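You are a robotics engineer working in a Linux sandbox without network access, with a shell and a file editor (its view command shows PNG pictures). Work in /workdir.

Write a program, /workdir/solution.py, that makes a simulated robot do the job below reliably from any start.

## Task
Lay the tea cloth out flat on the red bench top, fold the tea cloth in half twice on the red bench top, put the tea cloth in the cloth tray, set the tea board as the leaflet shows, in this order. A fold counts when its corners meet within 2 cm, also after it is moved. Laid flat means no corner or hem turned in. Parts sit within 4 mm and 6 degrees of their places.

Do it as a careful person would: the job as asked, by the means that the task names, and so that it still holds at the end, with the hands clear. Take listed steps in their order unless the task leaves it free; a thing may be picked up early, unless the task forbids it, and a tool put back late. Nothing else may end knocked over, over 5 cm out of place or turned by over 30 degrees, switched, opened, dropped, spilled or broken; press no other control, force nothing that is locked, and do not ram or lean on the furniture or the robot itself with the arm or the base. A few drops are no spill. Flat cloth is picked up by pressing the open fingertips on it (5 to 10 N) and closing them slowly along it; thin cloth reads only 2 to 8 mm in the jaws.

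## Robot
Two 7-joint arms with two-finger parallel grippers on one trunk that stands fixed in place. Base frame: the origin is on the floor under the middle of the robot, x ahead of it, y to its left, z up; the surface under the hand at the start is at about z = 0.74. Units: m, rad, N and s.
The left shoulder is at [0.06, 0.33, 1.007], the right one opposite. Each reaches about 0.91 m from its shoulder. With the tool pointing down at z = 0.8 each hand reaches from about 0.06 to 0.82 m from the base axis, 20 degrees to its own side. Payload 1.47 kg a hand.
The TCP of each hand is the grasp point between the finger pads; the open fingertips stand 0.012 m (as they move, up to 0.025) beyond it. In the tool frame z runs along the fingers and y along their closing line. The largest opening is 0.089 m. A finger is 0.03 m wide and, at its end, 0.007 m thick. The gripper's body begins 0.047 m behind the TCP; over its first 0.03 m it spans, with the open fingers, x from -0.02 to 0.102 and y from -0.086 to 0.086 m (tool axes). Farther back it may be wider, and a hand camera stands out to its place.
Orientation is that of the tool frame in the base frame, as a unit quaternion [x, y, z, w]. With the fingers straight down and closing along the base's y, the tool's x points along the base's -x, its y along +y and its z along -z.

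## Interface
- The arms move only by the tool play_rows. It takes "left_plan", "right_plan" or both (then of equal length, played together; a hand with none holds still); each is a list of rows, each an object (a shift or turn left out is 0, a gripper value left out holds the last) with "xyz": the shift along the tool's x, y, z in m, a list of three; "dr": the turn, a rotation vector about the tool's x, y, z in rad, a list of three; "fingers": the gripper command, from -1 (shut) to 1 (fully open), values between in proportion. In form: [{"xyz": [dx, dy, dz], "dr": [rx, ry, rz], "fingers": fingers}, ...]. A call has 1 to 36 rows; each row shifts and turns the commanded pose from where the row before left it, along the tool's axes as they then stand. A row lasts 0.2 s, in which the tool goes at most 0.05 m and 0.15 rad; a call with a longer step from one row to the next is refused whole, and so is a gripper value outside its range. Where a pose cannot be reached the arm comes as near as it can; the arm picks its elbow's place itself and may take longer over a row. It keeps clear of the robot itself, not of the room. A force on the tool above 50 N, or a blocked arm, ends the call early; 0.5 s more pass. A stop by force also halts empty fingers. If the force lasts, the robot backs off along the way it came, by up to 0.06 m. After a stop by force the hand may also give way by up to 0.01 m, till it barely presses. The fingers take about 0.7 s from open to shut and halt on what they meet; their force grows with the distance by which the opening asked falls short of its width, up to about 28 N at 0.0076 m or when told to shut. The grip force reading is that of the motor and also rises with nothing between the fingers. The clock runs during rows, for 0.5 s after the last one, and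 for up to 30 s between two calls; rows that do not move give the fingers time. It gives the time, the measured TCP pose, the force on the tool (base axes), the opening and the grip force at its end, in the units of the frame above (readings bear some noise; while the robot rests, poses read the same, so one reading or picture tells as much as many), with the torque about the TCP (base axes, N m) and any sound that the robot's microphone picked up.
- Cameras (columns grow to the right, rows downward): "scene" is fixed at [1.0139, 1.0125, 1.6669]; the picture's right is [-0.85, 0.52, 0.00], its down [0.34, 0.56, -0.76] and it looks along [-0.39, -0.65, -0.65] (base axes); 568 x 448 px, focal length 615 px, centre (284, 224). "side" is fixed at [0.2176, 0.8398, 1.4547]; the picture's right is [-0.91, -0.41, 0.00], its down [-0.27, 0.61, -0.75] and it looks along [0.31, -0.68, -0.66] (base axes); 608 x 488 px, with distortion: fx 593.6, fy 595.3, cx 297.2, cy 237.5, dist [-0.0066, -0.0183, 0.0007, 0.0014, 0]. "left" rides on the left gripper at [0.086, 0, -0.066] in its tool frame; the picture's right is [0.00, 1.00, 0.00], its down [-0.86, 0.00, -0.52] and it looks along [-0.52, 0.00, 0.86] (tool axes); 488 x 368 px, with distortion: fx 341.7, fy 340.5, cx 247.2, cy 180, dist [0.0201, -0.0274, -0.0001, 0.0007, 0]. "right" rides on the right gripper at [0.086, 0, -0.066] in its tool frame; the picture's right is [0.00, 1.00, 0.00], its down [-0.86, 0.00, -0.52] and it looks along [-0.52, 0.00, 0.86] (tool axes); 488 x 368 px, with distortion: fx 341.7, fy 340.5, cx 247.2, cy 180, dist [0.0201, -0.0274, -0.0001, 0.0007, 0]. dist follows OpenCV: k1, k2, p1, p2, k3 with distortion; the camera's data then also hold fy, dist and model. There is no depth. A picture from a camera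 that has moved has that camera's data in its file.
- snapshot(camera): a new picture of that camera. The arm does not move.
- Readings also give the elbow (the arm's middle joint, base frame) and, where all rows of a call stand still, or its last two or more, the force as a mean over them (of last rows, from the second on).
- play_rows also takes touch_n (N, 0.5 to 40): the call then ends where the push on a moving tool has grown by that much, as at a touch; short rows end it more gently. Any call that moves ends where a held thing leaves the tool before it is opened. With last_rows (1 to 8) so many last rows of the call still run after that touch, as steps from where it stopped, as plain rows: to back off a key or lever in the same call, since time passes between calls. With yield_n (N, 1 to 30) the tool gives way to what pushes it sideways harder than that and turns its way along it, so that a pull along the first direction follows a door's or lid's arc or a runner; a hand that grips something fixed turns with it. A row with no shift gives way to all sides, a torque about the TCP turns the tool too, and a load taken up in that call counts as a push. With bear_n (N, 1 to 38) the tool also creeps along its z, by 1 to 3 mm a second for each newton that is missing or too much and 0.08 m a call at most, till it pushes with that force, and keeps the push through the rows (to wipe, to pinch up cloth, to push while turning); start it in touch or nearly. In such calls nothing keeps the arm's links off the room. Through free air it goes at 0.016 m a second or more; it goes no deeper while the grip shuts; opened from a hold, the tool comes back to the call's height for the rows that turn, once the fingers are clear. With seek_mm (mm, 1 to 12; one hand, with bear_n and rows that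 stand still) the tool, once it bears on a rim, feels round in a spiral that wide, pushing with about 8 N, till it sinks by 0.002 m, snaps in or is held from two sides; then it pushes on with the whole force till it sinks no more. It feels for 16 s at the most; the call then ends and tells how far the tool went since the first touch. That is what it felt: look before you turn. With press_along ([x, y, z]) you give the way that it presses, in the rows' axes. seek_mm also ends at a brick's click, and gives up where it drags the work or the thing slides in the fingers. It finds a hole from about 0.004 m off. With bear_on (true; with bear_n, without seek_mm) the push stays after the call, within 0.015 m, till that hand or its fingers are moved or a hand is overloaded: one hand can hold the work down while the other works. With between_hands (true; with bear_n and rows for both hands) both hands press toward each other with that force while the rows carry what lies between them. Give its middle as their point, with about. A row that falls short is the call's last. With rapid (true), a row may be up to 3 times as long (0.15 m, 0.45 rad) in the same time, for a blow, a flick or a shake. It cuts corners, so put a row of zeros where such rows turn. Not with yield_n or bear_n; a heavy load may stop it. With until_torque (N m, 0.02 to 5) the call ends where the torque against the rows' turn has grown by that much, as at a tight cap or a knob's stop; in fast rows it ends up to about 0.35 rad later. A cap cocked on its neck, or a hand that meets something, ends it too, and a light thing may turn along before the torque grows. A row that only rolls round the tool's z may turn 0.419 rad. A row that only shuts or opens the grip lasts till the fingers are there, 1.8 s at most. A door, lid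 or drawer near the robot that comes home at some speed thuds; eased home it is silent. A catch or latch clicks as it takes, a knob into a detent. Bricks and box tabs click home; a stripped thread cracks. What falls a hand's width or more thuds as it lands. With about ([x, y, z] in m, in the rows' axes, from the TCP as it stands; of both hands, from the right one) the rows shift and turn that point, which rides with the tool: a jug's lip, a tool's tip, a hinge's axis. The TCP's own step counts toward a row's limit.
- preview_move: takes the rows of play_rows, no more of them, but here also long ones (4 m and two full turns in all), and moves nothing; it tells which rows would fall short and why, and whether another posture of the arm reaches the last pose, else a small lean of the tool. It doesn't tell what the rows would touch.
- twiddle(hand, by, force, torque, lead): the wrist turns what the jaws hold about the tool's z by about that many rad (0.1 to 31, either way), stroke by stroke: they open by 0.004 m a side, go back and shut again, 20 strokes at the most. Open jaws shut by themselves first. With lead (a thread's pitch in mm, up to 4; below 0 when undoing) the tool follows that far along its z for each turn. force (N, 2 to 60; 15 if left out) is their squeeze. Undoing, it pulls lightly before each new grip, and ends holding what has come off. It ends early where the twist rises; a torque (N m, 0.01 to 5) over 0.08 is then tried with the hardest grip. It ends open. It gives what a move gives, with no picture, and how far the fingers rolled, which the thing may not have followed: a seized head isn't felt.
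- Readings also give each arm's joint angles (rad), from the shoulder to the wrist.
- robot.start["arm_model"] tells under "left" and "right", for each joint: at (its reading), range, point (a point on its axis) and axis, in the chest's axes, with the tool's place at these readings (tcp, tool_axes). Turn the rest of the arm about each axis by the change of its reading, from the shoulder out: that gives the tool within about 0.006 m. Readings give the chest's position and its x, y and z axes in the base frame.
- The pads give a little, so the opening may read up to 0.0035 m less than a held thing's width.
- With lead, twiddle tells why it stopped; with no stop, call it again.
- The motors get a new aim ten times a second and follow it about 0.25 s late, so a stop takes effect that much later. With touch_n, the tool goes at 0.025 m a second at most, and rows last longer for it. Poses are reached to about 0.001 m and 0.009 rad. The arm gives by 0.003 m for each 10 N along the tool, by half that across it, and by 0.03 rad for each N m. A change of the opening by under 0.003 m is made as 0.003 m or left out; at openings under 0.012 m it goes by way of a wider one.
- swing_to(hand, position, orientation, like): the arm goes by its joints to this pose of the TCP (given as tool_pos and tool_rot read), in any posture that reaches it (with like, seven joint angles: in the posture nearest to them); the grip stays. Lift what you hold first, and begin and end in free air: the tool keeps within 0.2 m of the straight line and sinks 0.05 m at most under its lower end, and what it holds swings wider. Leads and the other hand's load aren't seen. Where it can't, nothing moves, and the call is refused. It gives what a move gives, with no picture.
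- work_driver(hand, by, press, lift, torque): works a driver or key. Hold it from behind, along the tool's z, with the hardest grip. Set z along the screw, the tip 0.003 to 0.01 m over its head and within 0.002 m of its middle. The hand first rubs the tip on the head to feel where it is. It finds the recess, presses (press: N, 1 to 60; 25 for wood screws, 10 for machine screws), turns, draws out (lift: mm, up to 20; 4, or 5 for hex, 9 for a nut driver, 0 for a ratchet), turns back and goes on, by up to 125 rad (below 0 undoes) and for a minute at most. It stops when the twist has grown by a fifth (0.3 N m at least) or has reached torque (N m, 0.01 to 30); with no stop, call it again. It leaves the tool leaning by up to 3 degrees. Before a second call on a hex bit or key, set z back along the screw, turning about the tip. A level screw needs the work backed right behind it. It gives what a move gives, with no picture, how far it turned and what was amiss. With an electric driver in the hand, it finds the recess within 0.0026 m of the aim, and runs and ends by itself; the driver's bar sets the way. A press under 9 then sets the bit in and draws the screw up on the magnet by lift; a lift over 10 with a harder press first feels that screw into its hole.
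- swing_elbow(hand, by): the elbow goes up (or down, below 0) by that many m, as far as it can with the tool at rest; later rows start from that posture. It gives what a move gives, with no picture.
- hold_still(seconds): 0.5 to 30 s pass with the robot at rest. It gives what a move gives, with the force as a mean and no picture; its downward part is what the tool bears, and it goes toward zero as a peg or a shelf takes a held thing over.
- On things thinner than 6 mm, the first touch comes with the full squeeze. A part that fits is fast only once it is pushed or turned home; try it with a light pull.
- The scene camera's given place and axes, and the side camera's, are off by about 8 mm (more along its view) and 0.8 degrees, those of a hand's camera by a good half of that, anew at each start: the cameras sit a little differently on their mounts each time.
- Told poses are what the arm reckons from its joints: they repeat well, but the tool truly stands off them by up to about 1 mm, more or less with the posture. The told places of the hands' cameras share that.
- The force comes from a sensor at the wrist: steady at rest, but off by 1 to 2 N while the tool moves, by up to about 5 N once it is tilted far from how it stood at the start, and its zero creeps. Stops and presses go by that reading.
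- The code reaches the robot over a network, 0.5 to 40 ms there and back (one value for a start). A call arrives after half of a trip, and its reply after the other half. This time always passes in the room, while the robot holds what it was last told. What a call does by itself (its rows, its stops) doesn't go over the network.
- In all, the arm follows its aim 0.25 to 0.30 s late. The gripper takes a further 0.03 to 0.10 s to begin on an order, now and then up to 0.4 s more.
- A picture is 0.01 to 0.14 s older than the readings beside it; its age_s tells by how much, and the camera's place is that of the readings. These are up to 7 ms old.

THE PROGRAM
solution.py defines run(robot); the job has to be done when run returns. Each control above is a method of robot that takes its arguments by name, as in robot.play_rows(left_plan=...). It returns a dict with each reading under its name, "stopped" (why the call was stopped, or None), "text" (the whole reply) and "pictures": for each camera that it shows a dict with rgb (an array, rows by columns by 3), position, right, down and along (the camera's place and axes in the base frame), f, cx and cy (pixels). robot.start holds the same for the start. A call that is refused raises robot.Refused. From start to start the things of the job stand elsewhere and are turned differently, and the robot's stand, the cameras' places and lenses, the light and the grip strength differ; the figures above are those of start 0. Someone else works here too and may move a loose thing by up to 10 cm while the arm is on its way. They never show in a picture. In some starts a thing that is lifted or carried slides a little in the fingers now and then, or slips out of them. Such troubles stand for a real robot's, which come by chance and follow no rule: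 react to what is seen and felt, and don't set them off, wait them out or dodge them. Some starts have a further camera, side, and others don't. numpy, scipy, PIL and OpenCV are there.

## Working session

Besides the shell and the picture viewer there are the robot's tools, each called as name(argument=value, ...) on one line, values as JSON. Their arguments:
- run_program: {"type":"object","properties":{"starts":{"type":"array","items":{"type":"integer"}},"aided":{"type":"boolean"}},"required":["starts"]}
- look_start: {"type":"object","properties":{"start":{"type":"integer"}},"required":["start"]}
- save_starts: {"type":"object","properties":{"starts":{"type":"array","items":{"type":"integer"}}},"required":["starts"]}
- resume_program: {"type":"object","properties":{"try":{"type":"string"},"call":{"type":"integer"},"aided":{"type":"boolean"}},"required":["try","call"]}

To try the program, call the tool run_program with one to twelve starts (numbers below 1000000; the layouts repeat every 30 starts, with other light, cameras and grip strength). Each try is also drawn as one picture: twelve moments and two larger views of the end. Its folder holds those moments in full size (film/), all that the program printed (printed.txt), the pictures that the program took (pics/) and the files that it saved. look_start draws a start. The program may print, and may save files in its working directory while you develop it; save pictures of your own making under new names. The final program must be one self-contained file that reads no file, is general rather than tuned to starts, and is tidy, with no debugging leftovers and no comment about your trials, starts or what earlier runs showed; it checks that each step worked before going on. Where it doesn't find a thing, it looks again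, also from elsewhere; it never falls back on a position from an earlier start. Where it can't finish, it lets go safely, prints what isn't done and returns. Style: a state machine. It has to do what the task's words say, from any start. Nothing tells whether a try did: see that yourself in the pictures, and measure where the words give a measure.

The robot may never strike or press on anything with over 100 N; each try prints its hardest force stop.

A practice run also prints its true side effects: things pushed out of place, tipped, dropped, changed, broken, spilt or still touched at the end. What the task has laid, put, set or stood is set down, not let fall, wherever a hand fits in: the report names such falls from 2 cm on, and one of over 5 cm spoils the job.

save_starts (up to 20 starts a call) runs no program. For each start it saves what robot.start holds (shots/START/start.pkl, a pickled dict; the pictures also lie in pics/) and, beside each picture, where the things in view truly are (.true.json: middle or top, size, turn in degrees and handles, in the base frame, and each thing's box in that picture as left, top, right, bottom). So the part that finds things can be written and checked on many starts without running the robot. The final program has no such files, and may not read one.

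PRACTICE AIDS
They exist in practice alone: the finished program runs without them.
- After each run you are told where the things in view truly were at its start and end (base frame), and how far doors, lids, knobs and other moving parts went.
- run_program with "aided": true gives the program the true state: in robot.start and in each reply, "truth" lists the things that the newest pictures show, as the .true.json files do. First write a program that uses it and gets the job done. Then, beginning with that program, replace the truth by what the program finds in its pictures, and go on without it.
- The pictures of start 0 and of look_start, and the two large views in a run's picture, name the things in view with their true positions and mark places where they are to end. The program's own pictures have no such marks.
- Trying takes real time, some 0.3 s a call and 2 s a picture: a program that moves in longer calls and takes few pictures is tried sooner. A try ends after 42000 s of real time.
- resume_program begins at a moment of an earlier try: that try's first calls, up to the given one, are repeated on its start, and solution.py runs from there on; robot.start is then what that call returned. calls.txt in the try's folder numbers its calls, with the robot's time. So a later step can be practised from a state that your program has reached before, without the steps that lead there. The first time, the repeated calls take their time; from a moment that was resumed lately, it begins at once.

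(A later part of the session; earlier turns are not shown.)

```bash
cd /workdir && cat dev/m_cloth.py
```

```text
CLOTH_SIDE = 0.295
SHUT_TIP = tip_length(0.003)
CLOTH_Z = BENCH_Z + 0.0015
PLEAT = 0.055
HEM_INSET = 0.014


def tips_at(hand, xy, height, yaw, lean=(0, 0)):
    """The pose with the shut fingertips at a height over a place of the bench."""
    return pose_at(hand, above(xy, height), yaw, lean, beyond=SHUT_TIP)


def outline_of(mask, grid):
    """The edge of a region, anticlockwise, as points 2 mm apart."""
    found = cv2.findContours(mask.astype(np.uint8), cv2.RETR_EXTERNAL, cv2.CHAIN_APPROX_NONE)[0]
    edge = max(found, key=len)[:, 0, ::-1].astype(float)
    edge = grid.low + grid.cell * ndimage.gaussian_filter1d(edge, 1.5, axis=0, mode="wrap")
    edge = np.vstack([edge, edge[:1]])
    run = np.r_[0, np.cumsum(norm(np.diff(edge, axis=0)))]
    even = np.arange(0, run[-1], 0.002)
    edge = np.c_[np.interp(even, run, edge[:, 0]), np.interp(even, run, edge[:, 1])]
    return edge if cv2.contourArea(edge.astype(np.float32), True) > 0 else edge[::-1]


def fit_line(points):
    way = np.linalg.svd(points - points.mean(0), full_matrices=False)[2][0]
    return points.mean(0), way * np.sign(way @ (points[-1] - points[0]) + 1e-12)


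def crossing(first, second):
    (p, e), (q, f) = first, second
    return p + e * np.linalg.solve(np.c_[e, -f], q - p)[0]


Hem = namedtuple("Hem", "way length")
Corner = namedtuple("Corner", "at hems skew")


def corners_of(edge):
    """The corners of an outline, with the straight edges that leave them."""
    ahead, behind = np.roll(edge, -9, 0) - edge, np.roll(edge, 9, 0) - edge
    bend = np.arctan2(ahead[:, 0] * behind[:, 1] - ahead[:, 1] * behind[:, 0], (ahead * behind).sum(1)) % (2 * PI)
    corners = []
    for i in np.flatnonzero((bend == ndimage.minimum_filter1d(bend, 15, mode="wrap")) & (bend < 2.3)):
        lines, hems = [], []
        for way in (1, -1):
            points = edge[(i + way * np.arange(160)) % len(edge)]
            count = 10
            while count < 159:
                sag = (points[3:count + 1] - points[3]) @ across(unit(points[count + 1] - points[3]))
                if abs(sag).max() > 0.003 + 0.00005 * count:
                    break
                count += 1
            lines.append(fit_line(points[3:min(count, 36)]))
            hems.append(Hem(lines[-1][1], count * 0.002))
        angle = np.arccos(np.clip(hems[0].way @ hems[1].way, -1, 1))
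        if 0.5 < angle < 2.3:
            tip = crossing(*lines)
            corners.append(Corner(tip if norm(tip - edge[i]) < 0.008 else edge[i], hems, abs(angle - PI / 2)))
    return corners


def quad_of(edge):
    """The four corners that the straight sides of a roughly rectangular outline make."""
    box = cv2.boxPoints(cv2.minAreaRect((edge * 1000).astype(np.float32))) / 1000
    lines = []
    for p, q in zip(box, np.roll(box, -1, 0)):
        along, off = (edge - p) @ unit(q - p) / norm(q - p), abs((edge - p) @ across(unit(q - p)))
        points = edge[(along > 0.1) & (along < 0.9) & (off < 0.03)]
        lines.append(fit_line(points if len(points) >= 10 else np.array([p, q])))
    return np.array([crossing(lines[i - 1], lines[i]) for i in range(4)])


class Sight:
    """The cloth as it lies on the bench."""

    def __init__(self, view, grid, allowed):
        image, shown = view.plan(grid, BENCH_Z + 0.002, view.tints())
        mask = shown & allowed & (image[..., 0] > 0.3) & (image[..., 1] > -0.17) & (image[..., 2] > -0.9)
        mask = ndimage.binary_opening(ndimage.binary_closing(mask, iterations=2))
        self.mask = largest(ndimage.binary_fill_holes(mask))
        self.area = self.mask.sum() * grid.cell ** 2
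        if self.area < 0.004:
            raise Trouble("the cloth is not in view")
        self.edge = outline_of(self.mask, grid)
        self.centre = grid.points()[self.mask].mean(0)
        room = ndimage.distance_transform_edt(shown) * grid.cell
        self.corners = [c for c in corners_of(self.edge) if grid.sample(room, c.at) > 0.008]
        self.quad = quad_of(self.edge)
        self.sides = norm(self.quad - np.roll(self.quad, 1, 0))
        self.tips, self.cuts = zip(*[self.corner_near(i) for i in range(4)])
        self.tips, self.cuts = np.array(self.tips), np.array(self.cuts)

    def corner_near(self, i):
        """Where the hems at a corner of the quad meet, and how far short of that the cloth ends."""
        corner = self.quad[i]
        out = unit(unit(corner - self.quad[i - 1]) + unit(corner - self.quad[i - 3]))
        at = np.argmax(self.edge @ out)
        lines = [fit_line(self.edge[(at + way * np.arange(14, 34)) % len(self.edge)]) for way in (1, -1)]
        if abs(lines[0][1] @ lines[1][1]) > 0.6:
            return self.edge[at], 0.05
        tip = crossing(*lines)
        return tip, (tip - self.edge[at]) @ out


def side_bearing(hand):
    """The way in which a hand faces the cloth that hangs from the other."""
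    return -SIDE[hand] * (PI / 2 - 0.2)


def hanging_mask(view):
    """The cloth that hangs into a picture taken from the side."""
    image = view.tints()
    mask = (image[..., 0] > 0.25) & (image[..., 1] > -0.15) & (view.clear > 0)
    return ndimage.binary_opening(ndimage.binary_closing(mask, iterations=2))


def hung_at(pose, offsets):
    """Where points of a hanging cloth are, given from the fingertips and turning with the hand."""
    return pose[:3] + SHUT_TIP * rotation(pose)[:, 2] + offsets @ Rot.from_euler("z", pose[3]).as_matrix().T


def tip_from_views(views, clear):
    """The low point of a hanging cloth at which most pictures show a tip before the clear bench."""
    cells = np.mgrid[-0.14:0.14:0.004, -0.14:0.14:0.004, 0.012:0.13:0.004].reshape(3, -1).T
    offsets = cells - [0, 0, hung_at(views[-1][1], np.zeros(3))[2] - BENCH_Z]
    votes = np.zeros(len(cells))
    for view, pose in views:
        mask = hanging_mask(view)
        under = cv2.dilate(np.roll(mask, 1, 0).astype(np.uint8), np.ones((10, 21), np.uint8), anchor=(10, 9))
        tips = np.argwhere(mask & (under == 0))[:, ::-1]
        tips = tips[clear(view.ground(tips, BENCH_Z))] if len(tips) else tips
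        pixels = view.project(hung_at(pose, offsets))
        if len(tips):
            votes += np.exp(-spatial.KDTree(tips).query(pixels, distance_upper_bound=30)[0] ** 2 / 200)
        votes -= np.minimum(lookup(ndimage.distance_transform_edt(~mask & (view.clear > 0)), pixels) / 20, 1) ** 2
    best = np.argmax(np.where(votes > 1.3, votes - 20 * cells[:, 2], -np.inf))
    dbg(log, "votes", votes[best], cells[best])
    return offsets[best] if votes[best] > 1.3 else None


def lay_track(length, drag):
    """How far a hand still has to go, and its height, as it lays down what hangs from it."""
    arc = [(1.0, 1.0, 1.0), (0.66, 0.79, 0.5), (0.24, 0.39, 0.3), (0.06, 0.16, 0.2)]
    return ([(length + drag + 0.025, length + 0.025)]
            + [(length * far + drag * share, length * high) for far, high, share in arc] + [(0, 0.01)])


class Cloth:
    """Takes the cloth up, spreads it and folds it."""

    def __init__(self, arms, bench):
        self.arms, self.bench = arms, bench
        self.zone = bench.zone
        self.grid = Grid(self.zone - 0.3, self.zone + 0.3, 0.0015)
        self.inward = {}

    def look(self, hand, offset=(-0.03, 0), distance=0.5):
        self.arms.move({hand: view_pose(above(self.zone + offset, 0), distance, PI, hand=hand)}, width=OPEN)
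        view = self.arms.view(hand)
        sight = Sight(view, self.grid, self.bench.open_cells(self.grid))
        dbg(show_sight, self, view, sight)
        return sight

    def retire(self, hands):
        self.arms.move({hand: [self.arms.pose(hand) + [0, 0, 0.08, 0, 0, 0], self.arms.rest[hand]] for hand in hands})

    def holds(self, hand):
        return self.arms.width(hand) > 0.0006

    def pinch(self, grips, width, lead=1.0, lift=0.025):
        """Gathers a pleat. Each hand's grip is the place of its outer finger, the way to its inner
        finger and its yaw; with a lead of 1 the inner finger stays put, with 0 both move alike."""
        arms = self.arms
        ways = {}
        for hand, (place, inward, yaw) in grips.items():
            middle = place + inward * (width / 2 + 0.0035)
            ways[hand] = [pose_at(hand, above(middle, z), yaw, beyond=tip_length(width)) for z in (0.12, 0.035)]
        arms.move(ways, width=width)
        for hand in grips:
            arms.shift([hand], [0, 0, BENCH_Z - 0.008 - arms.tip(hand)[2]], step=0.005, touch_n=3)
        self.inward.update({hand: rotation(arms.pose(hand)).T @ np.r_[grips[hand][1], 0] for hand in grips})
        self.slide_jaws(grips, np.r_[np.arange(width, 0.0125, -0.006), 0], lead, 9)
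        arms.shift(grips, [0, 0, lift], step=0.0125)
        dbg(st, arms, "held", grips)
        return all(self.holds(hand) for hand in grips)

    def slide_jaws(self, hands, widths, lead, force):
        plans = {hand: [{}, {}] + [{"fingers": finger_command(new), "xyz": (self.inward[hand] * lead * (old - new) / 2).tolist()}
                                   for old, new in zip(widths, widths[1:])] + [{}] for hand in hands}
        self.arms.play(plans, bear_n=force)

    def unpinch(self, hands, lead=1.0):
        """Presses the pleats on the bench and draws them out again."""
        arms = self.arms
        arms.move({hand: arms.pose(hand) + [0, 0, BENCH_Z + 0.002 - arms.tip(hand)[2], 0, 0, 0] for hand in hands}, step=0.01)
        self.slide_jaws(hands, np.r_[0.003, np.arange(0.012, PLEAT + 0.008, 0.006)], lead, 6)
        arms.shift(hands, [0, 0, 0.04], step=0.02)

    def take_ridge(self, hand, place):
        """Takes the top of the heap."""
        arms = self.arms
        arms.move({hand: [tips_at(hand, place, z, PI) for z in (0.13, 0.075)]}, width=0.04)
        arms.move({hand: tips_at(hand, place, 0.02, PI)}, step=0.005, touch_n=2)
        arms.grip([hand], 0)
        return self.holds(hand)

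    def hang(self, holder, height, turn=0.0):
        """The pose in which a hand lets the cloth hang over the work place."""
        return tips_at(holder, self.zone, height, easy_yaw(holder, self.zone) + SIDE[holder] * turn)

    def hanging_tip(self, holder, height):
        """Turns the hanging cloth before the other hand's camera. Returns its lowest tip."""
        arms, viewer = self.arms, OTHER[holder]
        post = view_pose(above(self.zone, 0.1), 0.36, side_bearing(viewer), -0.55)
        plane = np.mgrid[-0.12:0.12:0.004, 0.004:0.1:0.004]
        plane = above(self.zone, 0) + plane[0, ..., None] * np.r_[across(heading(post[3])), 0] + plane[1, ..., None] * [0, 0, 1]
        for _ in range(4):
            arms.move({holder: self.hang(holder, height, 2.0), viewer: post})
            arms.wait(0.8)
            view = arms.view(viewer)
            cloth = lookup(hanging_mask(view), view.project(plane))
            lowest = plane[cloth][:, 2].min() - BENCH_Z if cloth.sum() > 20 else 0.145
            height = float(np.clip(height + 0.055 - lowest, 0.16, 0.47))
            if lowest < 0.1:
                break
        views = []
        for turn in np.linspace(2.0, -1.0, 6):
            arms.move({holder: self.hang(holder, height, turn)})
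            arms.wait(0.6)
            views.append((arms.view(viewer), arms.pose(holder)))
        tip = tip_from_views(views, lambda points: abs(points[:, :2] - self.zone).max(1) < 0.22)
        tip = dbg(check_tip, self, views, tip)
        return tip

    def take_tip(self, holder, tip):
        """The free hand takes a hanging tip from the side, and the holder lets go."""
        arms, taker = self.arms, OTHER[holder]
        length = -tip[2]
        way = heading(side_bearing(taker))
        ahead = np.r_[way, 0]
        pose = min((self.hang(holder, length + 0.13, turn) for turn in np.linspace(-1.0, 2.2, 17)),
                   key=lambda pose: hung_at(pose, tip) @ ahead + 0.005 * heading(pose[3])[1] * SIDE[holder])
        aim = hung_at(pose, tip) + [0, 0, 0.012]

        def sideways(point):
            return pose_at(taker, point, angle_of(way), way * (PI / 2 - 0.3), beyond=0.008)

        arms.move({holder: pose, taker: sideways(aim - 0.15 * ahead + [0, 0, 0.04])})
        arms.move({taker: sideways(aim - 0.06 * ahead)}, width=0.075)
        arms.move({taker: sideways(aim)}, step=0.02)
        arms.grip([taker], 0)
        dbg(st, arms, "air")
        if not self.holds(taker):
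            arms.shift([taker], -0.15 * ahead + [0, 0, 0.04], width=OPEN)
            return holder
        span = max(0.75 * length, 0.1)
        arms.move({hand: tips_at(hand, self.zone + [0, SIDE[hand] * span / 2], 0.4, -SIDE[hand] * PI / 2, [0, -SIDE[hand] * 0.45])
                   for hand in HANDS}, step=0.03)
        arms.grip([holder], OPEN)
        arms.shift([holder], [0, SIDE[holder] * 0.15, 0.03])
        return taker

    def lay_kite(self, holder, length):
        """Lays down what hangs from one hand, so that its lowest corner trails flat."""
        side = SIDE[holder]
        end = np.array([max(self.zone[0] - 0.2, self.bench.near + 0.01), self.zone[1] + side * 0.15])
        depth = min(self.bench.far - 0.04, self.zone[0] + 0.2) - end[0]
        trail = heading(-side * max(np.arccos(min(depth / (length + 0.07), 1)), 0.5))
        poses = [tips_at(holder, end + trail * far, high, -side * PI / 2) for far, high in lay_track(length, 0.045)]
        self.arms.move({holder: poses[0], OTHER[holder]: self.arms.rest[OTHER[holder]]})
        self.arms.move({holder: poses[1:]}, step=0.03)
        return trail

    def grip_yaw(self, hand, place, way, turn):
        """The yaw for jaws that close along a way and are to be turned afterwards."""
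        def cost(yaw):
            strain = max(abs(twist(hand, place, yaw)), abs(twist(hand, place, yaw) + turn), 2.2)
            return strain + max(heading(yaw + turn)[1] * SIDE[hand], 0) + 0.05 * np.cos(yaw + turn)
        return min((angle_of(way) + PI / 2, angle_of(way) - PI / 2), key=cost)

    def pinch_hem(self, hand, corner, hem, width, skip=0.0):
        """Pinches along a hem while the other hand holds the cloth."""
        way, other = corner.hems[hem].way, corner.hems[1 - hem].way
        place = corner.at + way * (0.008 + skip) + HEM_INSET * unit(other - way * (other @ way))
        turn = wrap(PI / 2 - angle_of(SIDE[hand] * (place + way * width - self.arms.tip(OTHER[hand])[:2])))
        yaw = self.grip_yaw(hand, place, way, turn)
        dbg(log, "  gap", self.arms.clearance(hand, tips_at(hand, place + way * width / 2, 0, yaw)), twist(hand, place, yaw), turn)
        return self.pinch({hand: (place, way, yaw)}, width)

    def stretch(self, most):
        arms = self.arms
        apart = arms.tip("left") - arms.tip("right")
        arms.move({hand: arms.pose(hand) + np.r_[SIDE[hand] * unit(apart) * (most - norm(apart)) / 2, 0, 0, 0] for hand in HANDS},
                  step=0.005, touch_n=1.5)
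        dbg(log, "stretch", norm(apart), norm(arms.tip("left") - arms.tip("right")))
        return norm(arms.tip("left") - arms.tip("right"))

    def lay_pair(self, trail, length, most, fixed=None, aside=0.0):
        """Lifts what both hands hold, squares it to the robot and lays it down, trailing to +x or -x."""
        arms = self.arms
        apart = (arms.tip("left") - arms.tip("right"))[:2]
        middle = (arms.tip("left") + arms.tip("right"))[:2] / 2
        turn = wrap(PI / 2 - angle_of(apart))
        yaws = {hand: arms.pose(hand)[3] for hand in HANDS}
        turns = {hand: 0 if hand == fixed else turn for hand in HANDS}

        def both(centre, high, span, done, lean):
            line = heading(angle_of(apart) + done * turn)
            return {hand: tips_at(hand, centre + SIDE[hand] * line * span / 2, high, yaws[hand] + done * turns[hand],
                                  -SIDE[hand] * lean * line) for hand in HANDS}

        def follow(stages, step):
            arms.move({hand: [stage[hand] for stage in stages] for hand in HANDS}, step=step)

        end = np.array([self.zone[0] - trail * (CLOTH_SIDE / 2 - HEM_INSET), self.zone[1] + aside])
        room = self.bench.far - 0.03 - end[0] if trail > 0 else end[0] - 0.2
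        track = lay_track(length, np.clip(room - length - 0.025, 0.01, 0.05))
        start, top = end + [trail * track[0][0], 0], track[0][1] + 0.02
        span = min(norm(apart) - 0.005, 0.29)
        lifted = middle + 0.6 * (self.zone - middle)
        follow([both(middle, 0.08, span, 0, 0.1), both(lifted, top, span, 0, 0.2)]
               + [both(lifted + done * (start - lifted), top, span, done, 0.2) for done in (0.25, 0.5, 0.75, 1)], 0.035)
        span = self.stretch(most) - 0.004
        follow([both(end + [trail * far, 0], high, span, 1, 0.2 * min(high / 0.1, 1)) for far, high in track[:-1]]
               + [both(end, 0.028, span, 1, 0), both(end, 0.006, span - 0.03, 1, 0)], 0.03)

    def pinch_pair(self, first, second, body):
        """Pinches both ends of a hem. Returns the way in which the cloth will trail."""
        options = []
        for left, right in ((first, second), (second, first)):
            line = unit(left - right)
            turn = wrap(PI / 2 - angle_of(line))
            inset = HEM_INSET * across(line) * np.sign(across(line) @ body)
            grips = {}
            for hand, corner in (("left", left), ("right", right)):
                place = corner + inset - SIDE[hand] * 0.008 * line
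                grips[hand] = (place, -SIDE[hand] * line, self.grip_yaw(hand, place, line, turn))
            strain = sum(max(reach(hand, grips[hand][0]) - 0.66, 0) for hand in HANDS)
            options.append((abs(turn) + 10 * strain, grips, -np.sign(across(line) @ body)))
        _, grips, trail = min(options, key=lambda option: option[0])
        dbg(log, "pair", grips, trail)
        return trail if self.pinch(grips, PLEAT) else 0

    def pull_apart(self, first, second, by):
        """Presses on two places of the cloth and draws them apart."""
        arms = self.arms
        places = dict(zip(HANDS, (first, second) if first[1] > second[1] else (second, first)))
        line = unit(places["left"] - places["right"])
        yaws = {hand: self.grip_yaw(hand, places[hand], across(line), 0) for hand in HANDS}
        arms.move({hand: [tips_at(hand, places[hand], z, yaws[hand]) for z in (0.1, 0.025)] for hand in HANDS}, width=0.016)
        for hand in HANDS:
            arms.shift([hand], [0, 0, -0.033], step=0.005, touch_n=2)
        count = int(by / 0.008) + 1
        arms.play({hand: [{}] + [{"xyz": (rotation(arms.pose(hand)).T @ np.r_[SIDE[hand] * line * by / 2 / count, 0]).tolist()}] * count
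                   for hand in HANDS}, bear_n=4)
        dbg(st, arms, "pulled")
        arms.move({hand: [arms.pose(hand) + [0, 0, z, 0, 0, 0] for z in (0.02, 0.1)] for hand in HANDS}, step=0.03)

    def smooth(self, sight):
        for i in (0, 1):
            first, second = sight.tips[i], sight.tips[i + 2]
            line = unit(second - first)
            self.pull_apart(first + 0.035 * line, second - 0.035 * line, np.clip(0.43 - norm(second - first), 0.012, 0.09))
            self.retire(HANDS)

    def set_fold_down(self, ends, trail, length, lean=0.95, drag=0.03, floor=0.0):
        """Lays down the halves that hang from a fold and slips the fingers off it."""
        arms = self.arms
        track = lay_track(length, drag)
        ways = {hand: [tips_at(hand, end + trail * far, floor + max(high, 0.02), yaw, trail * lean * (1 - (high - 0.01) / track[0][1]))
                       for far, high in track] for hand, (end, yaw) in ends.items()}
        top = floor + track[0][1] + 0.03
        arms.move({hand: [tips_at(hand, arms.tip(hand), top, arms.pose(hand)[3]), way[0] + [0, 0, 0.03, 0, 0, 0], way[0]]
                   for hand, way in ways.items()}, step=0.03)
        dbg(scene, arms)
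        arms.move({hand: way[1:] for hand, way in ways.items()}, step=0.02)
        dbg(log, "joints", arms.last["left_joint angles"], arms.last["right_joint angles"])
        arms.grip(ends, 0.016)
        arms.move({hand: arms.pose(hand) - np.r_[0.05 * rotation(arms.pose(hand))[:, 2], 0, 0, 0] for hand in ends}, step=0.015)
        self.retire(ends)

    def pinch_fold(self, middles, way, yaws, thickest):
        """Pinches the line of a fold, anew a little aside where the pleat comes up lopsided."""
        todo = list(middles)
        for aside in (0, 0.005, -0.005):
            self.pinch({hand: (middles[hand] + way * (aside - 0.0335), way, yaws[hand]) for hand in todo}, 0.06, 0, 0.008)
            todo = [hand for hand in todo if not 0.0006 < self.arms.width(hand) < thickest]
            if not todo:
                return True
            self.unpinch(todo, lead=0)
        return False

    def fold_first(self, sight):
        middles = (sight.quad + np.roll(sight.quad, 1, 0)) / 2
        ends = {hand: middles[np.argmax(SIDE[hand] * middles[:, 1])] for hand in HANDS}
        line = unit(ends["left"] - ends["right"])
        ends = {hand: ends[hand] - SIDE[hand] * 0.012 * line for hand in HANDS}
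        span = norm(ends["left"] - ends["right"])
        dbg(log, "fold line", ends)
        if not self.pinch_fold(ends, -across(line), {hand: angle_of(-SIDE[hand] * line) for hand in HANDS}, 0.006):
            return False
        end = np.array([np.clip(0.5, self.zone[0] - 0.1, self.zone[0] + 0.02), self.zone[1]])
        self.set_fold_down({hand: (end + [0, SIDE[hand] * span / 2], -SIDE[hand] * PI / 2) for hand in HANDS}, heading(0), 0.125)
        return True

    def fold_second(self, sight, hand="left"):
        centre = sight.quad.mean(0)
        sides = sight.quad - np.roll(sight.quad, 1, 0)
        way = unit(sides[np.argmax(norm(sides))])
        way = way * np.sign(-SIDE[hand] * way[1])
        yaw = self.grip_yaw(hand, centre, way, 0)
        if not self.pinch_fold({hand: centre}, way, {hand: yaw}, 0.008):
            return False
        self.set_fold_down({hand: (np.array([self.zone[0], centre[1]]) - way * 0.04, yaw)}, way, 0.13)
        return True

    def carry_to_tray(self, sight, fold_way, tray, tray_yaw, hand="left"):
        """Takes the folded cloth by its last fold and lays it into the tray."""
        middles = (sight.quad + np.roll(sight.quad, 1, 0)) / 2
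        fold = middles[np.argmin(middles @ fold_way)]
        way = unit(sight.quad.mean(0) - fold)
        yaw = self.grip_yaw(hand, fold, way, 0)
        if not self.pinch({hand: (fold - 0.012 * way, way, yaw)}, 0.04):
            return False
        outward = unit(tray - SHOULDER[hand][:2])
        turn = min((wrap(tray_yaw + k * PI / 2 - angle_of(way)) for k in range(4)),
                   key=lambda turn: max(abs(twist(hand, tray, yaw + turn)), 2.0) - 0.3 * heading(angle_of(way) + turn) @ outward)
        trail = heading(angle_of(way) + turn)
        self.set_fold_down({hand: (tray - trail * 0.048, yaw + turn)}, trail, 0.12, 0.8, 0.0, 0.005)
        return True
```

```bash
cd /workdir && for f in e11 e12 e20 e25 e26; do echo "#### $f"; cat dev/$f.py; done; cat dev/x_truth.py; cat dev/osh.sh dev/rows.sh dev/cols.sh
```

```text
#### e11
def best_pair(s):
    best = (-9, None, None)
    for i, p in enumerate(s.corners):
        for q in s.corners[:i]:
            d = norm(p.at - q.at); t = (q.at - p.at) / max(d, 1e-6)
            hp, hq = max(p.hems, key=lambda h: h.way @ t), max(q.hems, key=lambda h: -h.way @ t)
            if not 0.24 < d < 0.315 or min(hp.way @ t, -hq.way @ t) < 0.9: continue
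            score = sum(min(h.length, 0.15) for k in (p, q) for h in k.hems) - 0.5 * (p.skew + q.skew) - 8 * max(0.288 - d, 0)
            if score > best[0]: best = (score, p, q)
    return best
def go(robot):
    a = Arms(robot); b = TruthBench(a); c = Cloth(a, b)
    h = 'left'
    c.take_ridge(h, b.heap + 0.02 * heading(START * 1.3)); st(a, 'ridge', [h])
    a.move({h: tips_at(h, b.heap, 0.32, PI)})
    for k in range(6):
        tip = c.hanging_tip(h, 0.43 if k else 0.32); L = -tip[2]; log('L', L)
        if L > 0.315: break
        h = c.take_tip(h, tip)
    g = OTHER[h]
    for k in range(3):
        u = c.lay_kite(h, L)
        s = c.look(g, (-0.03, -SIDE[h] * 0.03))
        K = max(s.corners, key=lambda k: k.at @ u); i = int(K.hems[1].length > K.hems[0].length); log('kite', K)
        if not c.pinch_hem(g, K, i, 0.07, np.clip(K.hems[i].length - 0.085, 0, 0.05)): return
        c.lay_pair(1, 0.255, 0.42, h)
        c.unpinch([g]); c.retire([g])
        s = c.look(g, (-0.03, -SIDE[h] * 0.03)); A = a.tip(h)[:2]
        K = max(s.corners, key=lambda k: k.at[0]); i = int(np.argmax([m.way @ unit(A - K.at) for m in K.hems])); log('D', K)
        if K.hems[1 - i].length >= 0.06 and K.hems[i].length >= 0.07 and K.skew < 0.3: break
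        a.move({h: tips_at(h, c.zone, 0.43, -SIDE[h] * PI / 2), g: rest(g)})
    else: return
    if not c.pinch_hem(g, K, i, PLEAT): return
    c.lay_pair(-1, 0.29, 0.32, h, -SIDE[g] * 0.04)
    a.grip([h], 0.05); c.retire([h]); c.unpinch([g]); c.retire([g])
    for k in range(4):
        s = c.look('left', distance=0.53); a.move({'left': rest('left')})
        t = truth(a.shot, 'tea cloth')[0]; C = np.array(t['own_corners'])
        if t['lies_open'] > 0.93 and norm(C - np.roll(C, 1, 0)).min() > 0.283: break
        if k == 3: return
        score, p, q = best_pair(s); log('best', score, p, q)
        if p is None: return
        trail = c.pinch_pair(p.at, q.at, s.centre - p.at)
        if not trail: return
        c.lay_pair(trail, 0.285, norm(a.tip('left') - a.tip('right')) + 0.03)
        c.unpinch(HANDS); c.retire(HANDS)
    log('FLAT at', a.last['time'])
    if not c.fold_first(s): return
    s = c.look('left', distance=0.45)
    if not c.fold_second(s): return
    s = c.look('left', distance=0.4)
#### e12
def untuck(c, s, i):
    a = c.arms; tip = s.tips[i]; way = unit(s.centre - tip); h = 'left' if tip[1] > s.centre[1] else 'right'; g = OTHER[h]
    yaw = c.grip_yaw(h, tip, way, 0)
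    c.pinch({h: (tip + way * 0.04, way, yaw)}, PLEAT); p = a.tip(h)[:2]
    a.move({h: tips_at(h, p, 0.07, yaw)})
    a.move({g: view_pose(above(p, 0.04), 0.25, side_bearing(g), -0.7)}, width=OPEN); a.view(g); cl(a); st(a, 'up', [h]); a.move({g: rest(g)})
    a.move({h: [tips_at(h, p - 0.02 * way, 0.04, yaw), tips_at(h, p + 0.04 * way, 0.004, yaw), tips_at(h, p, 0.004, yaw)]}, step=0.01)
    c.unpinch([h]); c.retire([h])
def go(robot):
    a = Arms(robot); b = old_bench('017_start%d' % START); c = Cloth(a, b)
    def look(d=0.53):
        s = c.look('left', distance=d); a.move({'left': rest('left')}); return s
    s = look()
    if START == 14:
        untuck(c, s, int(np.argmax(s.cuts))); s = look()
    if START != 54: c.smooth(s); s = look()
    def err(s):
        C = np.array(truth(a.shot, 'tea cloth')[0]['own_corners']); log('centre err', (s.quad.mean(0) - C.mean(0)[:2]) * 1000)
    err(s)
    for h in HANDS: c.calibrate(h, s)
    s = c.look('right'); err(s); a.move({'right': rest('right')})
    s = look(); err(s); pickle.dump(a.mounts, open('mounts.pkl', 'wb'))
    if not c.fold_first(s): return
    s = look(0.45)
    if not c.fold_second(s): return
    s = look(0.4)
    t = truth(b.W, 'cloth tray')[0]; tray = np.array(t['centre'][:2])
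    c.carry_to_tray(s, np.array([0, -1.0]), tray, np.radians(t['yaw']))
    a.move({'left': view_pose(above(tray, 0), 0.4, PI)}, width=OPEN); v = a.view('left'); cl(a); save_o(cv2.resize(v.rgb[::-1, ::-1, ::-1][:, 60:428], (400, 400)))
#### e20
def line_fold(c, ends, way, yaws, outs, w, end_shift, trail, lean, tag):
    a = c.arms; H = list(ends)
    a.move({k: [pose_at(k, above(ends[k] - 0.25 * outs[k], 0.13), yaws[k], outs[k]), pose_at(k, above(ends[k], 0.04), yaws[k], outs[k], tip_length(w))] for k in H}, width=w)
    for k in H: a.shift([k], [0, 0, -0.048], step=0.005, touch_n=3); c.inward[k] = np.zeros(3)
    c.slide_jaws(H, np.r_[np.arange(w, 0.0125, -0.006), 0], 0, 9); a.shift(H, [0, 0, 0.01]); log(tag, 'widths', [round(1000 * a.width(k), 1) for k in H])
    track = lay_track(0.149 - w / 2 + 0.008, 0.03)
    P = {k: [tips_at(k, ends[k] + end_shift + trail * far, max(high, 0.02), yaws[k], outs[k] + trail * lean * (1 - (high - 0.01) / track[0][1])) for far, high in track] for k in H}
    a.move({k: [tips_at(k, a.tip(k), 0.19, yaws[k], outs[k]), P[k][0] + [0, 0, 0.03, 0, 0, 0], P[k][0]] for k in H}, step=0.03)
    a.shot = a.robot.snapshot(camera='scene'); spread(a, 'hang')
    a.move({k: P[k][1:] for k in H}, step=0.02)
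    a.grip(H, 0.016)
    a.move({k: [P[k][-1] - np.r_[0.03 * rotation(P[k][-1])[:, 2], 0, 0, 0], tips_at(k, ends[k] + end_shift - 0.04 * trail - 0.25 * outs[k], 0.13, yaws[k], outs[k])] for k in H}, step=0.02)
    for k in H[::-1]: a.move({k: rest(k)})
def go(robot):
    a = Arms(robot); b = old_bench('017_start%d' % START); c = Cloth(a, b); V = variant()
    a.mounts = pickle.load(open('/workdir/runs/020_start54/mounts.pkl', 'rb'))
    w1, w2 = [(0.04, 0.06), (0.046, 0.046), (0.034, 0.04)][V]
    X, Y = np.eye(2); Z = np.zeros(2)
    line_fold(c, {'left': np.array([0.5045, 0.176]), 'right': np.array([0.5055, -0.094])}, X, {'left': -PI / 2, 'right': PI / 2}, {h: Z for h in HANDS}, w1, -0.02 * X, -X, 0.8, 'first')
    a.move({'right': [view_pose(above([0.47, -0.1], 0.1), 0.2, PI / 2, -0.5), view_pose(above([0.47, -0.1], 0.01), 0.2, PI / 2, -0.45)]}, width=OPEN)
    v = a.view('right'); spread(a, 'once'); save_o(cv2.resize(v.rgb[::-1, ::-1, ::-1][70:270, 124:364], None, fx=1.6, fy=1.6)); a.move({'right': rest('right')})
    s = c.look('left', distance=0.45); a.move({'left': rest('left')})
    M = (s.quad + np.roll(s.quad, 1, 0)) / 2; far, near = M[np.argmax(M[:, 0])], M[np.argmin(M[:, 0])]; u = unit(far - near)
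    line_fold(c, {'left': far - 0.012 * u, 'right': near + 0.012 * u}, across(u), {'left': angle_of(-u), 'right': angle_of(u)}, {'left': -0.2 * u, 'right': 0.2 * u}, w2, 0.08 * Y, -across(u), 0.7, 'second')
    top_shot(a, 'left', (far + near) / 2 + 0.03 * Y, 'end')
#### e25
def overlay(a, h, y, tag):
    v = a.view(h); spread(a, tag); im = v.rgb[..., ::-1].copy(); C = np.array(truth(a.shot, 'tea cloth')[0]['own_corners']); log(C[2:].round(3).tolist())
    for x in np.arange(0.36, 0.501, 0.02):
        for z in np.arange(0, 0.101, 0.02): cv2.circle(im, tuple(v.project([x, y, BENCH_Z + z]).astype(int).tolist()), 1, (0, 255, 0) if abs(x - 0.42) > 0.001 else (0, 255, 255), -1)
    save_o(im[:326, 44:444])
def go(robot):
    a = Arms(robot); b = old_bench('017_start%d' % START); c = Cloth(a, b); V = variant()
    a.mounts = pickle.load(open('/workdir/runs/020_start54/mounts.pkl', 'rb'))
    X, Y = np.eye(2); u, v = -Y, X
    AB, CD = np.array([0.355, 0.192]), np.array([0.355, -0.102])
    lift, chord, gz, L, roll = [(0.085, 0.074, 0.038, 0.8, 0.7), (0.075, 0.074, 0.03, 0.8, 0.55), (0.10, 0.07, 0.05, 0.85, 1.0)][V]
    a.grip(['right'], 0.016); p = a.pose('right')
    R = AB + 0.077 * u
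    a.move({'right': [p - np.r_[0.03 * rotation(p)[:, 2], 0, 0, 0], tips_at('right', [0.5, -0.1], 0.12, PI / 2, 0.3 * Y)]})
    def ridge(xy, z, k=0.4): return tips_at('right', xy, z, PI / 2, -0.5 * u - k * v)
    a.move({'left': tips_at('left', AB + 0.024 * u + 0.107 * v, 0.06, -PI / 2, -0.5 * v), 'right': ridge(R + 0.135 * v + 0.04 * u, 0.1)}, step=0.02)
    a.grip(['right'], 0.045); log('gap', a.clearance('right', ridge(R + 0.11 * v + 0.008 * u, 0.025)))
    side_shot(a, 'right', 'ridge')
    a.move({'right': ridge(R + 0.11 * v + 0.008 * u, 0.025)}, step=0.015)
    a.grip(['right'], 0); log('width', a.width('right'))
    a.grip(['left'], 0.016); p = a.pose('left')
    yaw = PI - roll
    def take(xy, z, w=0.04): return pose_at('left', above(xy, z), yaw, L * u, tip_length(w))
    G = AB + (0.02 + np.sqrt(chord ** 2 - gz ** 2)) * v
    a.move({'left': [p - np.r_[0.035 * rotation(p)[:, 2], 0, 0, 0], tips_at('left', AB + 0.13 * v - 0.05 * u, 0.13, -PI / 2 - 0.3, -0.2 * v + 0.3 * u), take(G - 0.05 * u, 0.1)]})
    a.move({'right': ridge(R + (0.11 - 0.5 * (lift - 0.05)) * v + 0.014 * u, lift - 0.025)}, step=0.015)
    a.move({'left': take(G - 0.04 * u, gz + 0.01)}, width=0.04); overlay(a, 'left', AB[1], 'raised')
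    AB = np.array(truth(a.shot, 'tea cloth')[0]['own_corners'])[2:, :2].mean(0); G = AB + np.sqrt(chord ** 2 - gz ** 2) * v
    log('gap', a.clearance('left', take(G + 0.018 * u, gz - 0.005)))
    a.move({'left': [take(G - 0.02 * u, gz - 0.005), take(G + 0.018 * u, gz - 0.005)]}, step=0.01)
    a.grip(['left'], 0); log('width', a.width('left')); overlay(a, 'left', AB[1], 'shut')
    P = np.array([0.358, AB[1]]) + chord * v + 0.016 * u; Q = CD + chord * v - 0.016 * u
    a.move({'left': tips_at('left', P, 0.024, PI, 0.7 * u), 'right': ridge(R + 0.122 * v, 0.018, 0.6)}, step=0.01)
    a.grip(['right'], 0.02); p = a.pose('right')
    a.move({'right': [p - np.r_[0.035 * rotation(p)[:, 2], 0, 0, 0], ridge(R + 0.14 * v + 0.1 * u, 0.15, 0), rest('right')]}); side_shot(a, 'left', 'free')
    high, endlean = 0.05, 0.4
    way = [tips_at('left', P + 0.03 * u, high, PI, 0.3 * u), tips_at('left', P + 0.09 * u, high, PI, -endlean * 0.6 * u), tips_at('left', Q - 0.08 * u, high - 0.01, PI, -endlean * u), tips_at('left', Q - 0.02 * u, 0.024, PI, -endlean * u), tips_at('left', Q, 0.018, PI, -endlean * u)]
    a.move({'left': way}, step=0.02)
    a.grip(['left'], 0.02)
    a.move({'left': [way[-1] - np.r_[0.03 * rotation(way[-1])[:, 2], 0, 0, 0], tips_at('left', Q + 0.02 * u, 0.1, PI)]}, step=0.015)
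    top_shot(a, 'left', [0.43, -0.03], 'end')
#### e26
def go(robot):
    a = Arms(robot); b = old_bench('017_start%d' % START); c = Cloth(a, b); V = variant()
    a.mounts = pickle.load(open('/workdir/runs/020_start54/mounts.pkl', 'rb'))
    X, Y = np.eye(2); centre = np.array([0.433, -0.033]); h = 'left'
    t = truth(b.W, 'cloth tray')[0]; tray = np.array(t['centre'][:2]); turn = wrap(4 * np.radians(t['yaw'])) / 4
    w, inset, side, lean = [(0.068, 0.008, -0.01, 0.0), (0.06, 0.006, -0.02, 0.4), (0.074, 0.01, 0.0, 0.4)][V]; dz = 0.068 - w; lead = 1; X = -X
    yaw = c.grip_yaw(h, centre, X, 0); place = np.array([0.507 - inset, centre[1] + side])
    c.pinch({h: (place, X, yaw)}, w, lead, 0.02); p = a.tip(h)[:2]
    a.move({h: tips_at(h, p, 0.11, yaw)}, step=0.02)
    a.move({'right': view_pose(above(p, 0.07), 0.25, PI * 0.55, -0.6)}, width=OPEN); side_shot(a, 'right', 'up'); a.move({'right': rest('right')})
    R = Rot.from_euler('z', turn).as_matrix()[:2, :2]; u = R @ X
    goal = tray + R @ (place + (w - 0.001) * X - centre)
    a.move({h: [tips_at(h, goal + far * u, z, yaw + turn, -k * lean * u) for far, z, k in ((0.15 + dz, 0.125, 0), (0.14 + dz, 0.085 + dz, 0), (0.085 + dz, 0.083 + dz, 0.3), (0.06, 0.062, 0.6), (0.03, 0.043, 1), (-0.006, 0.033, 1), (0.0, 0.015, 0.7), (0.0, 0.012, 0))]}, step=0.025); scene(a)
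    a.shift([h], [0, 0, -0.012], step=0.004, touch_n=3)
    c.slide_jaws([h], np.r_[0.003, np.arange(0.012, w + 0.008, 0.006)], 1, 6)
    a.shift([h], [0, 0, 0.04], step=0.02, rapid=False)
    top_shot(a, h, tray, 'end')
KIND = {'tasting cup': 'cup', 'brewing pot': 'pot', 'tea strainer': 'strainer', 'pot lid': 'lid', 'leaf caddy': 'caddy'}
SIZE = {'cup': (0.044, 0.038), 'pot': (0.058, 0.062), 'strainer': (0.058, 0.045), 'lid': (0.051, 0.03), 'caddy': (0.044, 0.064)}
MAP = Grid([0.1, -0.95], [1.2, 1.15], 0.005)
def rect_mask(t, grow=0):
    c = np.array(t.get('centre', t.get('top'))[:2]); u = heading(np.radians(t['yaw'])); P = MAP.points() - c
    return (abs(P @ u) < t['size'][0] / 2 + grow) & (abs(P @ across(u)) < t['size'][1] / 2 + grow)
def reach(hand, xy): return norm(np.asarray(xy)[..., :2] - SHOULDER[hand][:2])
def truth_world(a):
    T = []
    def add(rep):
        for t in rep['truth']:
            k = t.get('centre', t.get('top'))
            if not any(u['name'] == t['name'] and norm(np.subtract(u.get('centre', u.get('top')), k)) < .02 for u in T): T.append(t)
    add(a.robot.start)
    a.swing('left', pose_at('left', [0.40, 0.42, 1.1], PI)); a.swing('right', pose_at('right', [0.40, -0.3, 1.1], PI))
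    if not any(t['name'] == 'leaflet' for t in T) or len([t for t in T if t['name'] in KIND]) < 8 or not any(t['name'] == 'cloth tray' for t in T):
        a.move({'left': view_pose([0.72, 0.3, BENCH_Z], 0.62, PI, 0.95), 'right': view_pose([0.65, -0.12, BENCH_Z], 0.62, PI, 0.95)})
        for h in HANDS: a.view(h); add(a.shot)
        a.move({'left': pose_at('left', [0.40, 0.42, 1.1], PI), 'right': pose_at('right', [0.40, -0.3, 1.1], PI)})
    W = {'truth': T}
    free = rect_mask(truth(W, 'red bench top')[0])
    for t in T:
        if t['name'] in ('leaflet', 'cloth tray', 'tea board'): free &= ~rect_mask(t)
    log('leaflet', truth(W, 'leaflet'))
    room = ndimage.distance_transform_edt(free) * MAP.cell
    parts = [[KIND[t['name']], np.array(t['centre'][:2])] for t in T if t['name'] in KIND]
    return W, free, room, parts
def choose_zone(free, parts):
    box = ndimage.distance_transform_cdt(free, 'chessboard') * MAP.cell
    P = MAP.points()
    cost = 8 * np.maximum(0.21 - box, 0)
    for h in HANDS: cost += 6 * np.maximum(reach(h, P + [0.15, SIDE[h] * 0.06]) - 0.70, 0)
    cost += 0.5 * norm(P - [0.48, 0.0])
    for k, p in parts: cost += 0.03 * (abs(P - p).max(-1) < 0.25)
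    i = np.unravel_index(np.argmin(cost), cost.shape); log('zone', P[i], box[i])
    return P[i], box[i]
def clear_zone(a, zone, room, parts, heap):
    P = MAP.points()
    for part in sorted(parts, key=lambda p: p[1][1]):
        kind, p = part
        if abs(p - zone).max() > 0.245 and norm(p - heap) > 0.17: continue
        best = (9, None, None)
        for h in HANDS:
            if reach(h, p) > 0.70: continue
            ok = (room > 0.05) & (abs(P - zone).max(-1) > 0.26) & (reach(h, P) < 0.68) & (reach(h, P) > 0.25) & (norm(P - heap) > 0.19)
            for k, q in parts:
                if q is not p: ok &= norm(P - q) > 0.08
            cost = np.where(ok, norm(P - p) + 0.3 * reach(h, p), 9); i = np.unravel_index(np.argmin(cost), cost.shape)
            if cost[i] < best[0]: best = (cost[i], h, P[i])
        _, h, q = best; d, ht = SIZE[kind]; log('move', kind, p, h, q)
        others = np.array([r for k, r in parts if r is not p] + [heap])
        def yaw_for(p):
            return max(easy_yaw(h, p) + np.arange(-1.5, 1.6, 0.25), key=lambda y: min(0.06, min(norm(others - p - s * 0.045 * across(heading(y))).min() for s in (-1, 1))) - 0.002 * abs(twist(h, p, y)))
        z = max(ht - 0.01, 0.03); y0, y1 = yaw_for(p), yaw_for(q)
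        a.move({h: [pose_at(h, above(p, 0.13), y0), pose_at(h, above(p, z), y0)]}, width=d + 0.024)
        a.grip([h], 0)
        w0 = a.width(h)
        try: a.move({h: [pose_at(h, above(p, z + 0.07), y0), pose_at(h, above(q, z + 0.07), y1), pose_at(h, above(q, z + 0.02), y1), pose_at(h, above(q, z + 0.0005), y1)]})
        except Trouble as e:
            log('SLIP', w0, e, a.pose(h)); a.move({h: view_pose(above(p, 0), 0.3, PI)}, width=OPEN); a.view(h)
            t = min((t for t in a.shot['truth'] if KIND.get(t['name']) == kind), key=lambda t: norm(np.array(t['centre'][:2]) - p)); log(t)
            part[1] = np.array(t['centre'][:2]); return clear_zone(a, zone, room, parts, heap)
        log('   w', a.width(h))
        a.grip([h], d + 0.024)
        a.move({h: pose_at(h, above(q, 0.14), y1)})
        if h == 'left' or q[1] > -0.2: a.move({h: rest(h)})
        part[1] = q
    a.move({h: rest(h) for h in HANDS})
def rest(h): return pose_at(h, [0.38, 0.45 * SIDE[h], 1.02], PI)
def cl(a):
    t = truth(a.shot, 'tea cloth')
    if t: log('   cloth', np.array(t[0]['own_corners']).tolist(), 'open', t[0]['lies_open'], 'top', t[0]['top_z'])
    return np.array(t[0]['own_corners']) if t else None
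def st(a, tag, hs=HANDS):
    l = a.last
    log(tag, 't', l['time'], *[f"| {h[0]} {a.tip(h)} F{a.force(h)} w{l[h+'_width']}" for h in hs], (l['stopped'] or '')[:20])
def scene(a):
    a.shot = a.robot.snapshot(camera='scene'); return cl(a)
#!/bin/bash
# osh.sh PREFIX cols scale : one row of o*.png per run
cd /workdir
python3 - "$@" <<'P'
import sys,glob,re; sys.path.insert(0,'dev'); from mont import mont
pre,cols,scale=sys.argv[1],int(sys.argv[2]),float(sys.argv[3]); pat=sys.argv[4] if len(sys.argv)>4 else 'o*.png'
F=[];L=[]
for d in sorted(glob.glob(f'runs/{pre}*'),key=lambda d:int(re.findall(r'start(\d+)',d)[0])):
    f=sorted(glob.glob(d+'/'+pat)); f+=['']*(-len(f)%cols); F+=f; L+=[d.split('_',1)[1][5:]+' '+x.split('/')[-1][:-4] for x in f]
import numpy as np; F=[f if f else np.zeros((9,9,3),np.uint8) for f in F]
mont(F,'view/a.png',cols,scale,L)
P
#!/bin/bash
# rows.sh N cols scale : logs and o*.png of the newest N runs
cd /workdir; D=$(ls -d runs/* | tail -$1)
for d in $D; do echo "== $d"; sed -E 's/([0-9]\.[0-9]{3})[0-9]+/\1/g; s/ (\.[0-9]{4})[0-9]+/ \1/g; s/array//g' $d/log.txt | cut -c1-170; done
python3 - $2 $3 $D <<'P'
import sys,glob,cv2,numpy as np; sys.path.insert(0,'/workdir/dev'); from mont import mont
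cols=int(sys.argv[1]); F=[];L=[]
for d in sys.argv[3:]:
    f=sorted(glob.glob(d+'/o*.png')); f+=['']*(-len(f)%cols); F+=f; L+=[d[5:8]+' '+x.split('/')[-1][:-4] for x in f]
mont([f if f else np.zeros((9,9,3),np.uint8) for f in F],'view/a.png',cols,float(sys.argv[2]),L)
P
#!/bin/bash
# cols.sh N K scale : logs of the newest N runs, one column each, pictures o1..oK
cd /workdir; for d in $(ls -d runs/* | tail -$1); do echo "== $d"; sed -E 's/([0-9]\.[0-9]{3})[0-9]+/\1/g; s/ (\.[0-9]{4})[0-9]+/ \1/g; s/array//g' $d/log.txt | cut -c1-150; done
python3 - $1 $2 $3 <<'Q'
import sys,glob,os,numpy as np; sys.path.insert(0,'/workdir/dev'); from mont import mont
n,k=int(sys.argv[1]),int(sys.argv[2]); D=sorted(glob.glob('/workdir/runs/*'))[-n:]
F=[d+'/o%02d.png'%(i+1) for i in range(k) for d in D]
mont([f if os.path.exists(f) else np.zeros((9,9,3),np.uint8) for f in F],'/workdir/view/a.png',n,float(sys.argv[3]),[f[14:].split('/')[0].replace('_start','s') for f in F])
Q
```

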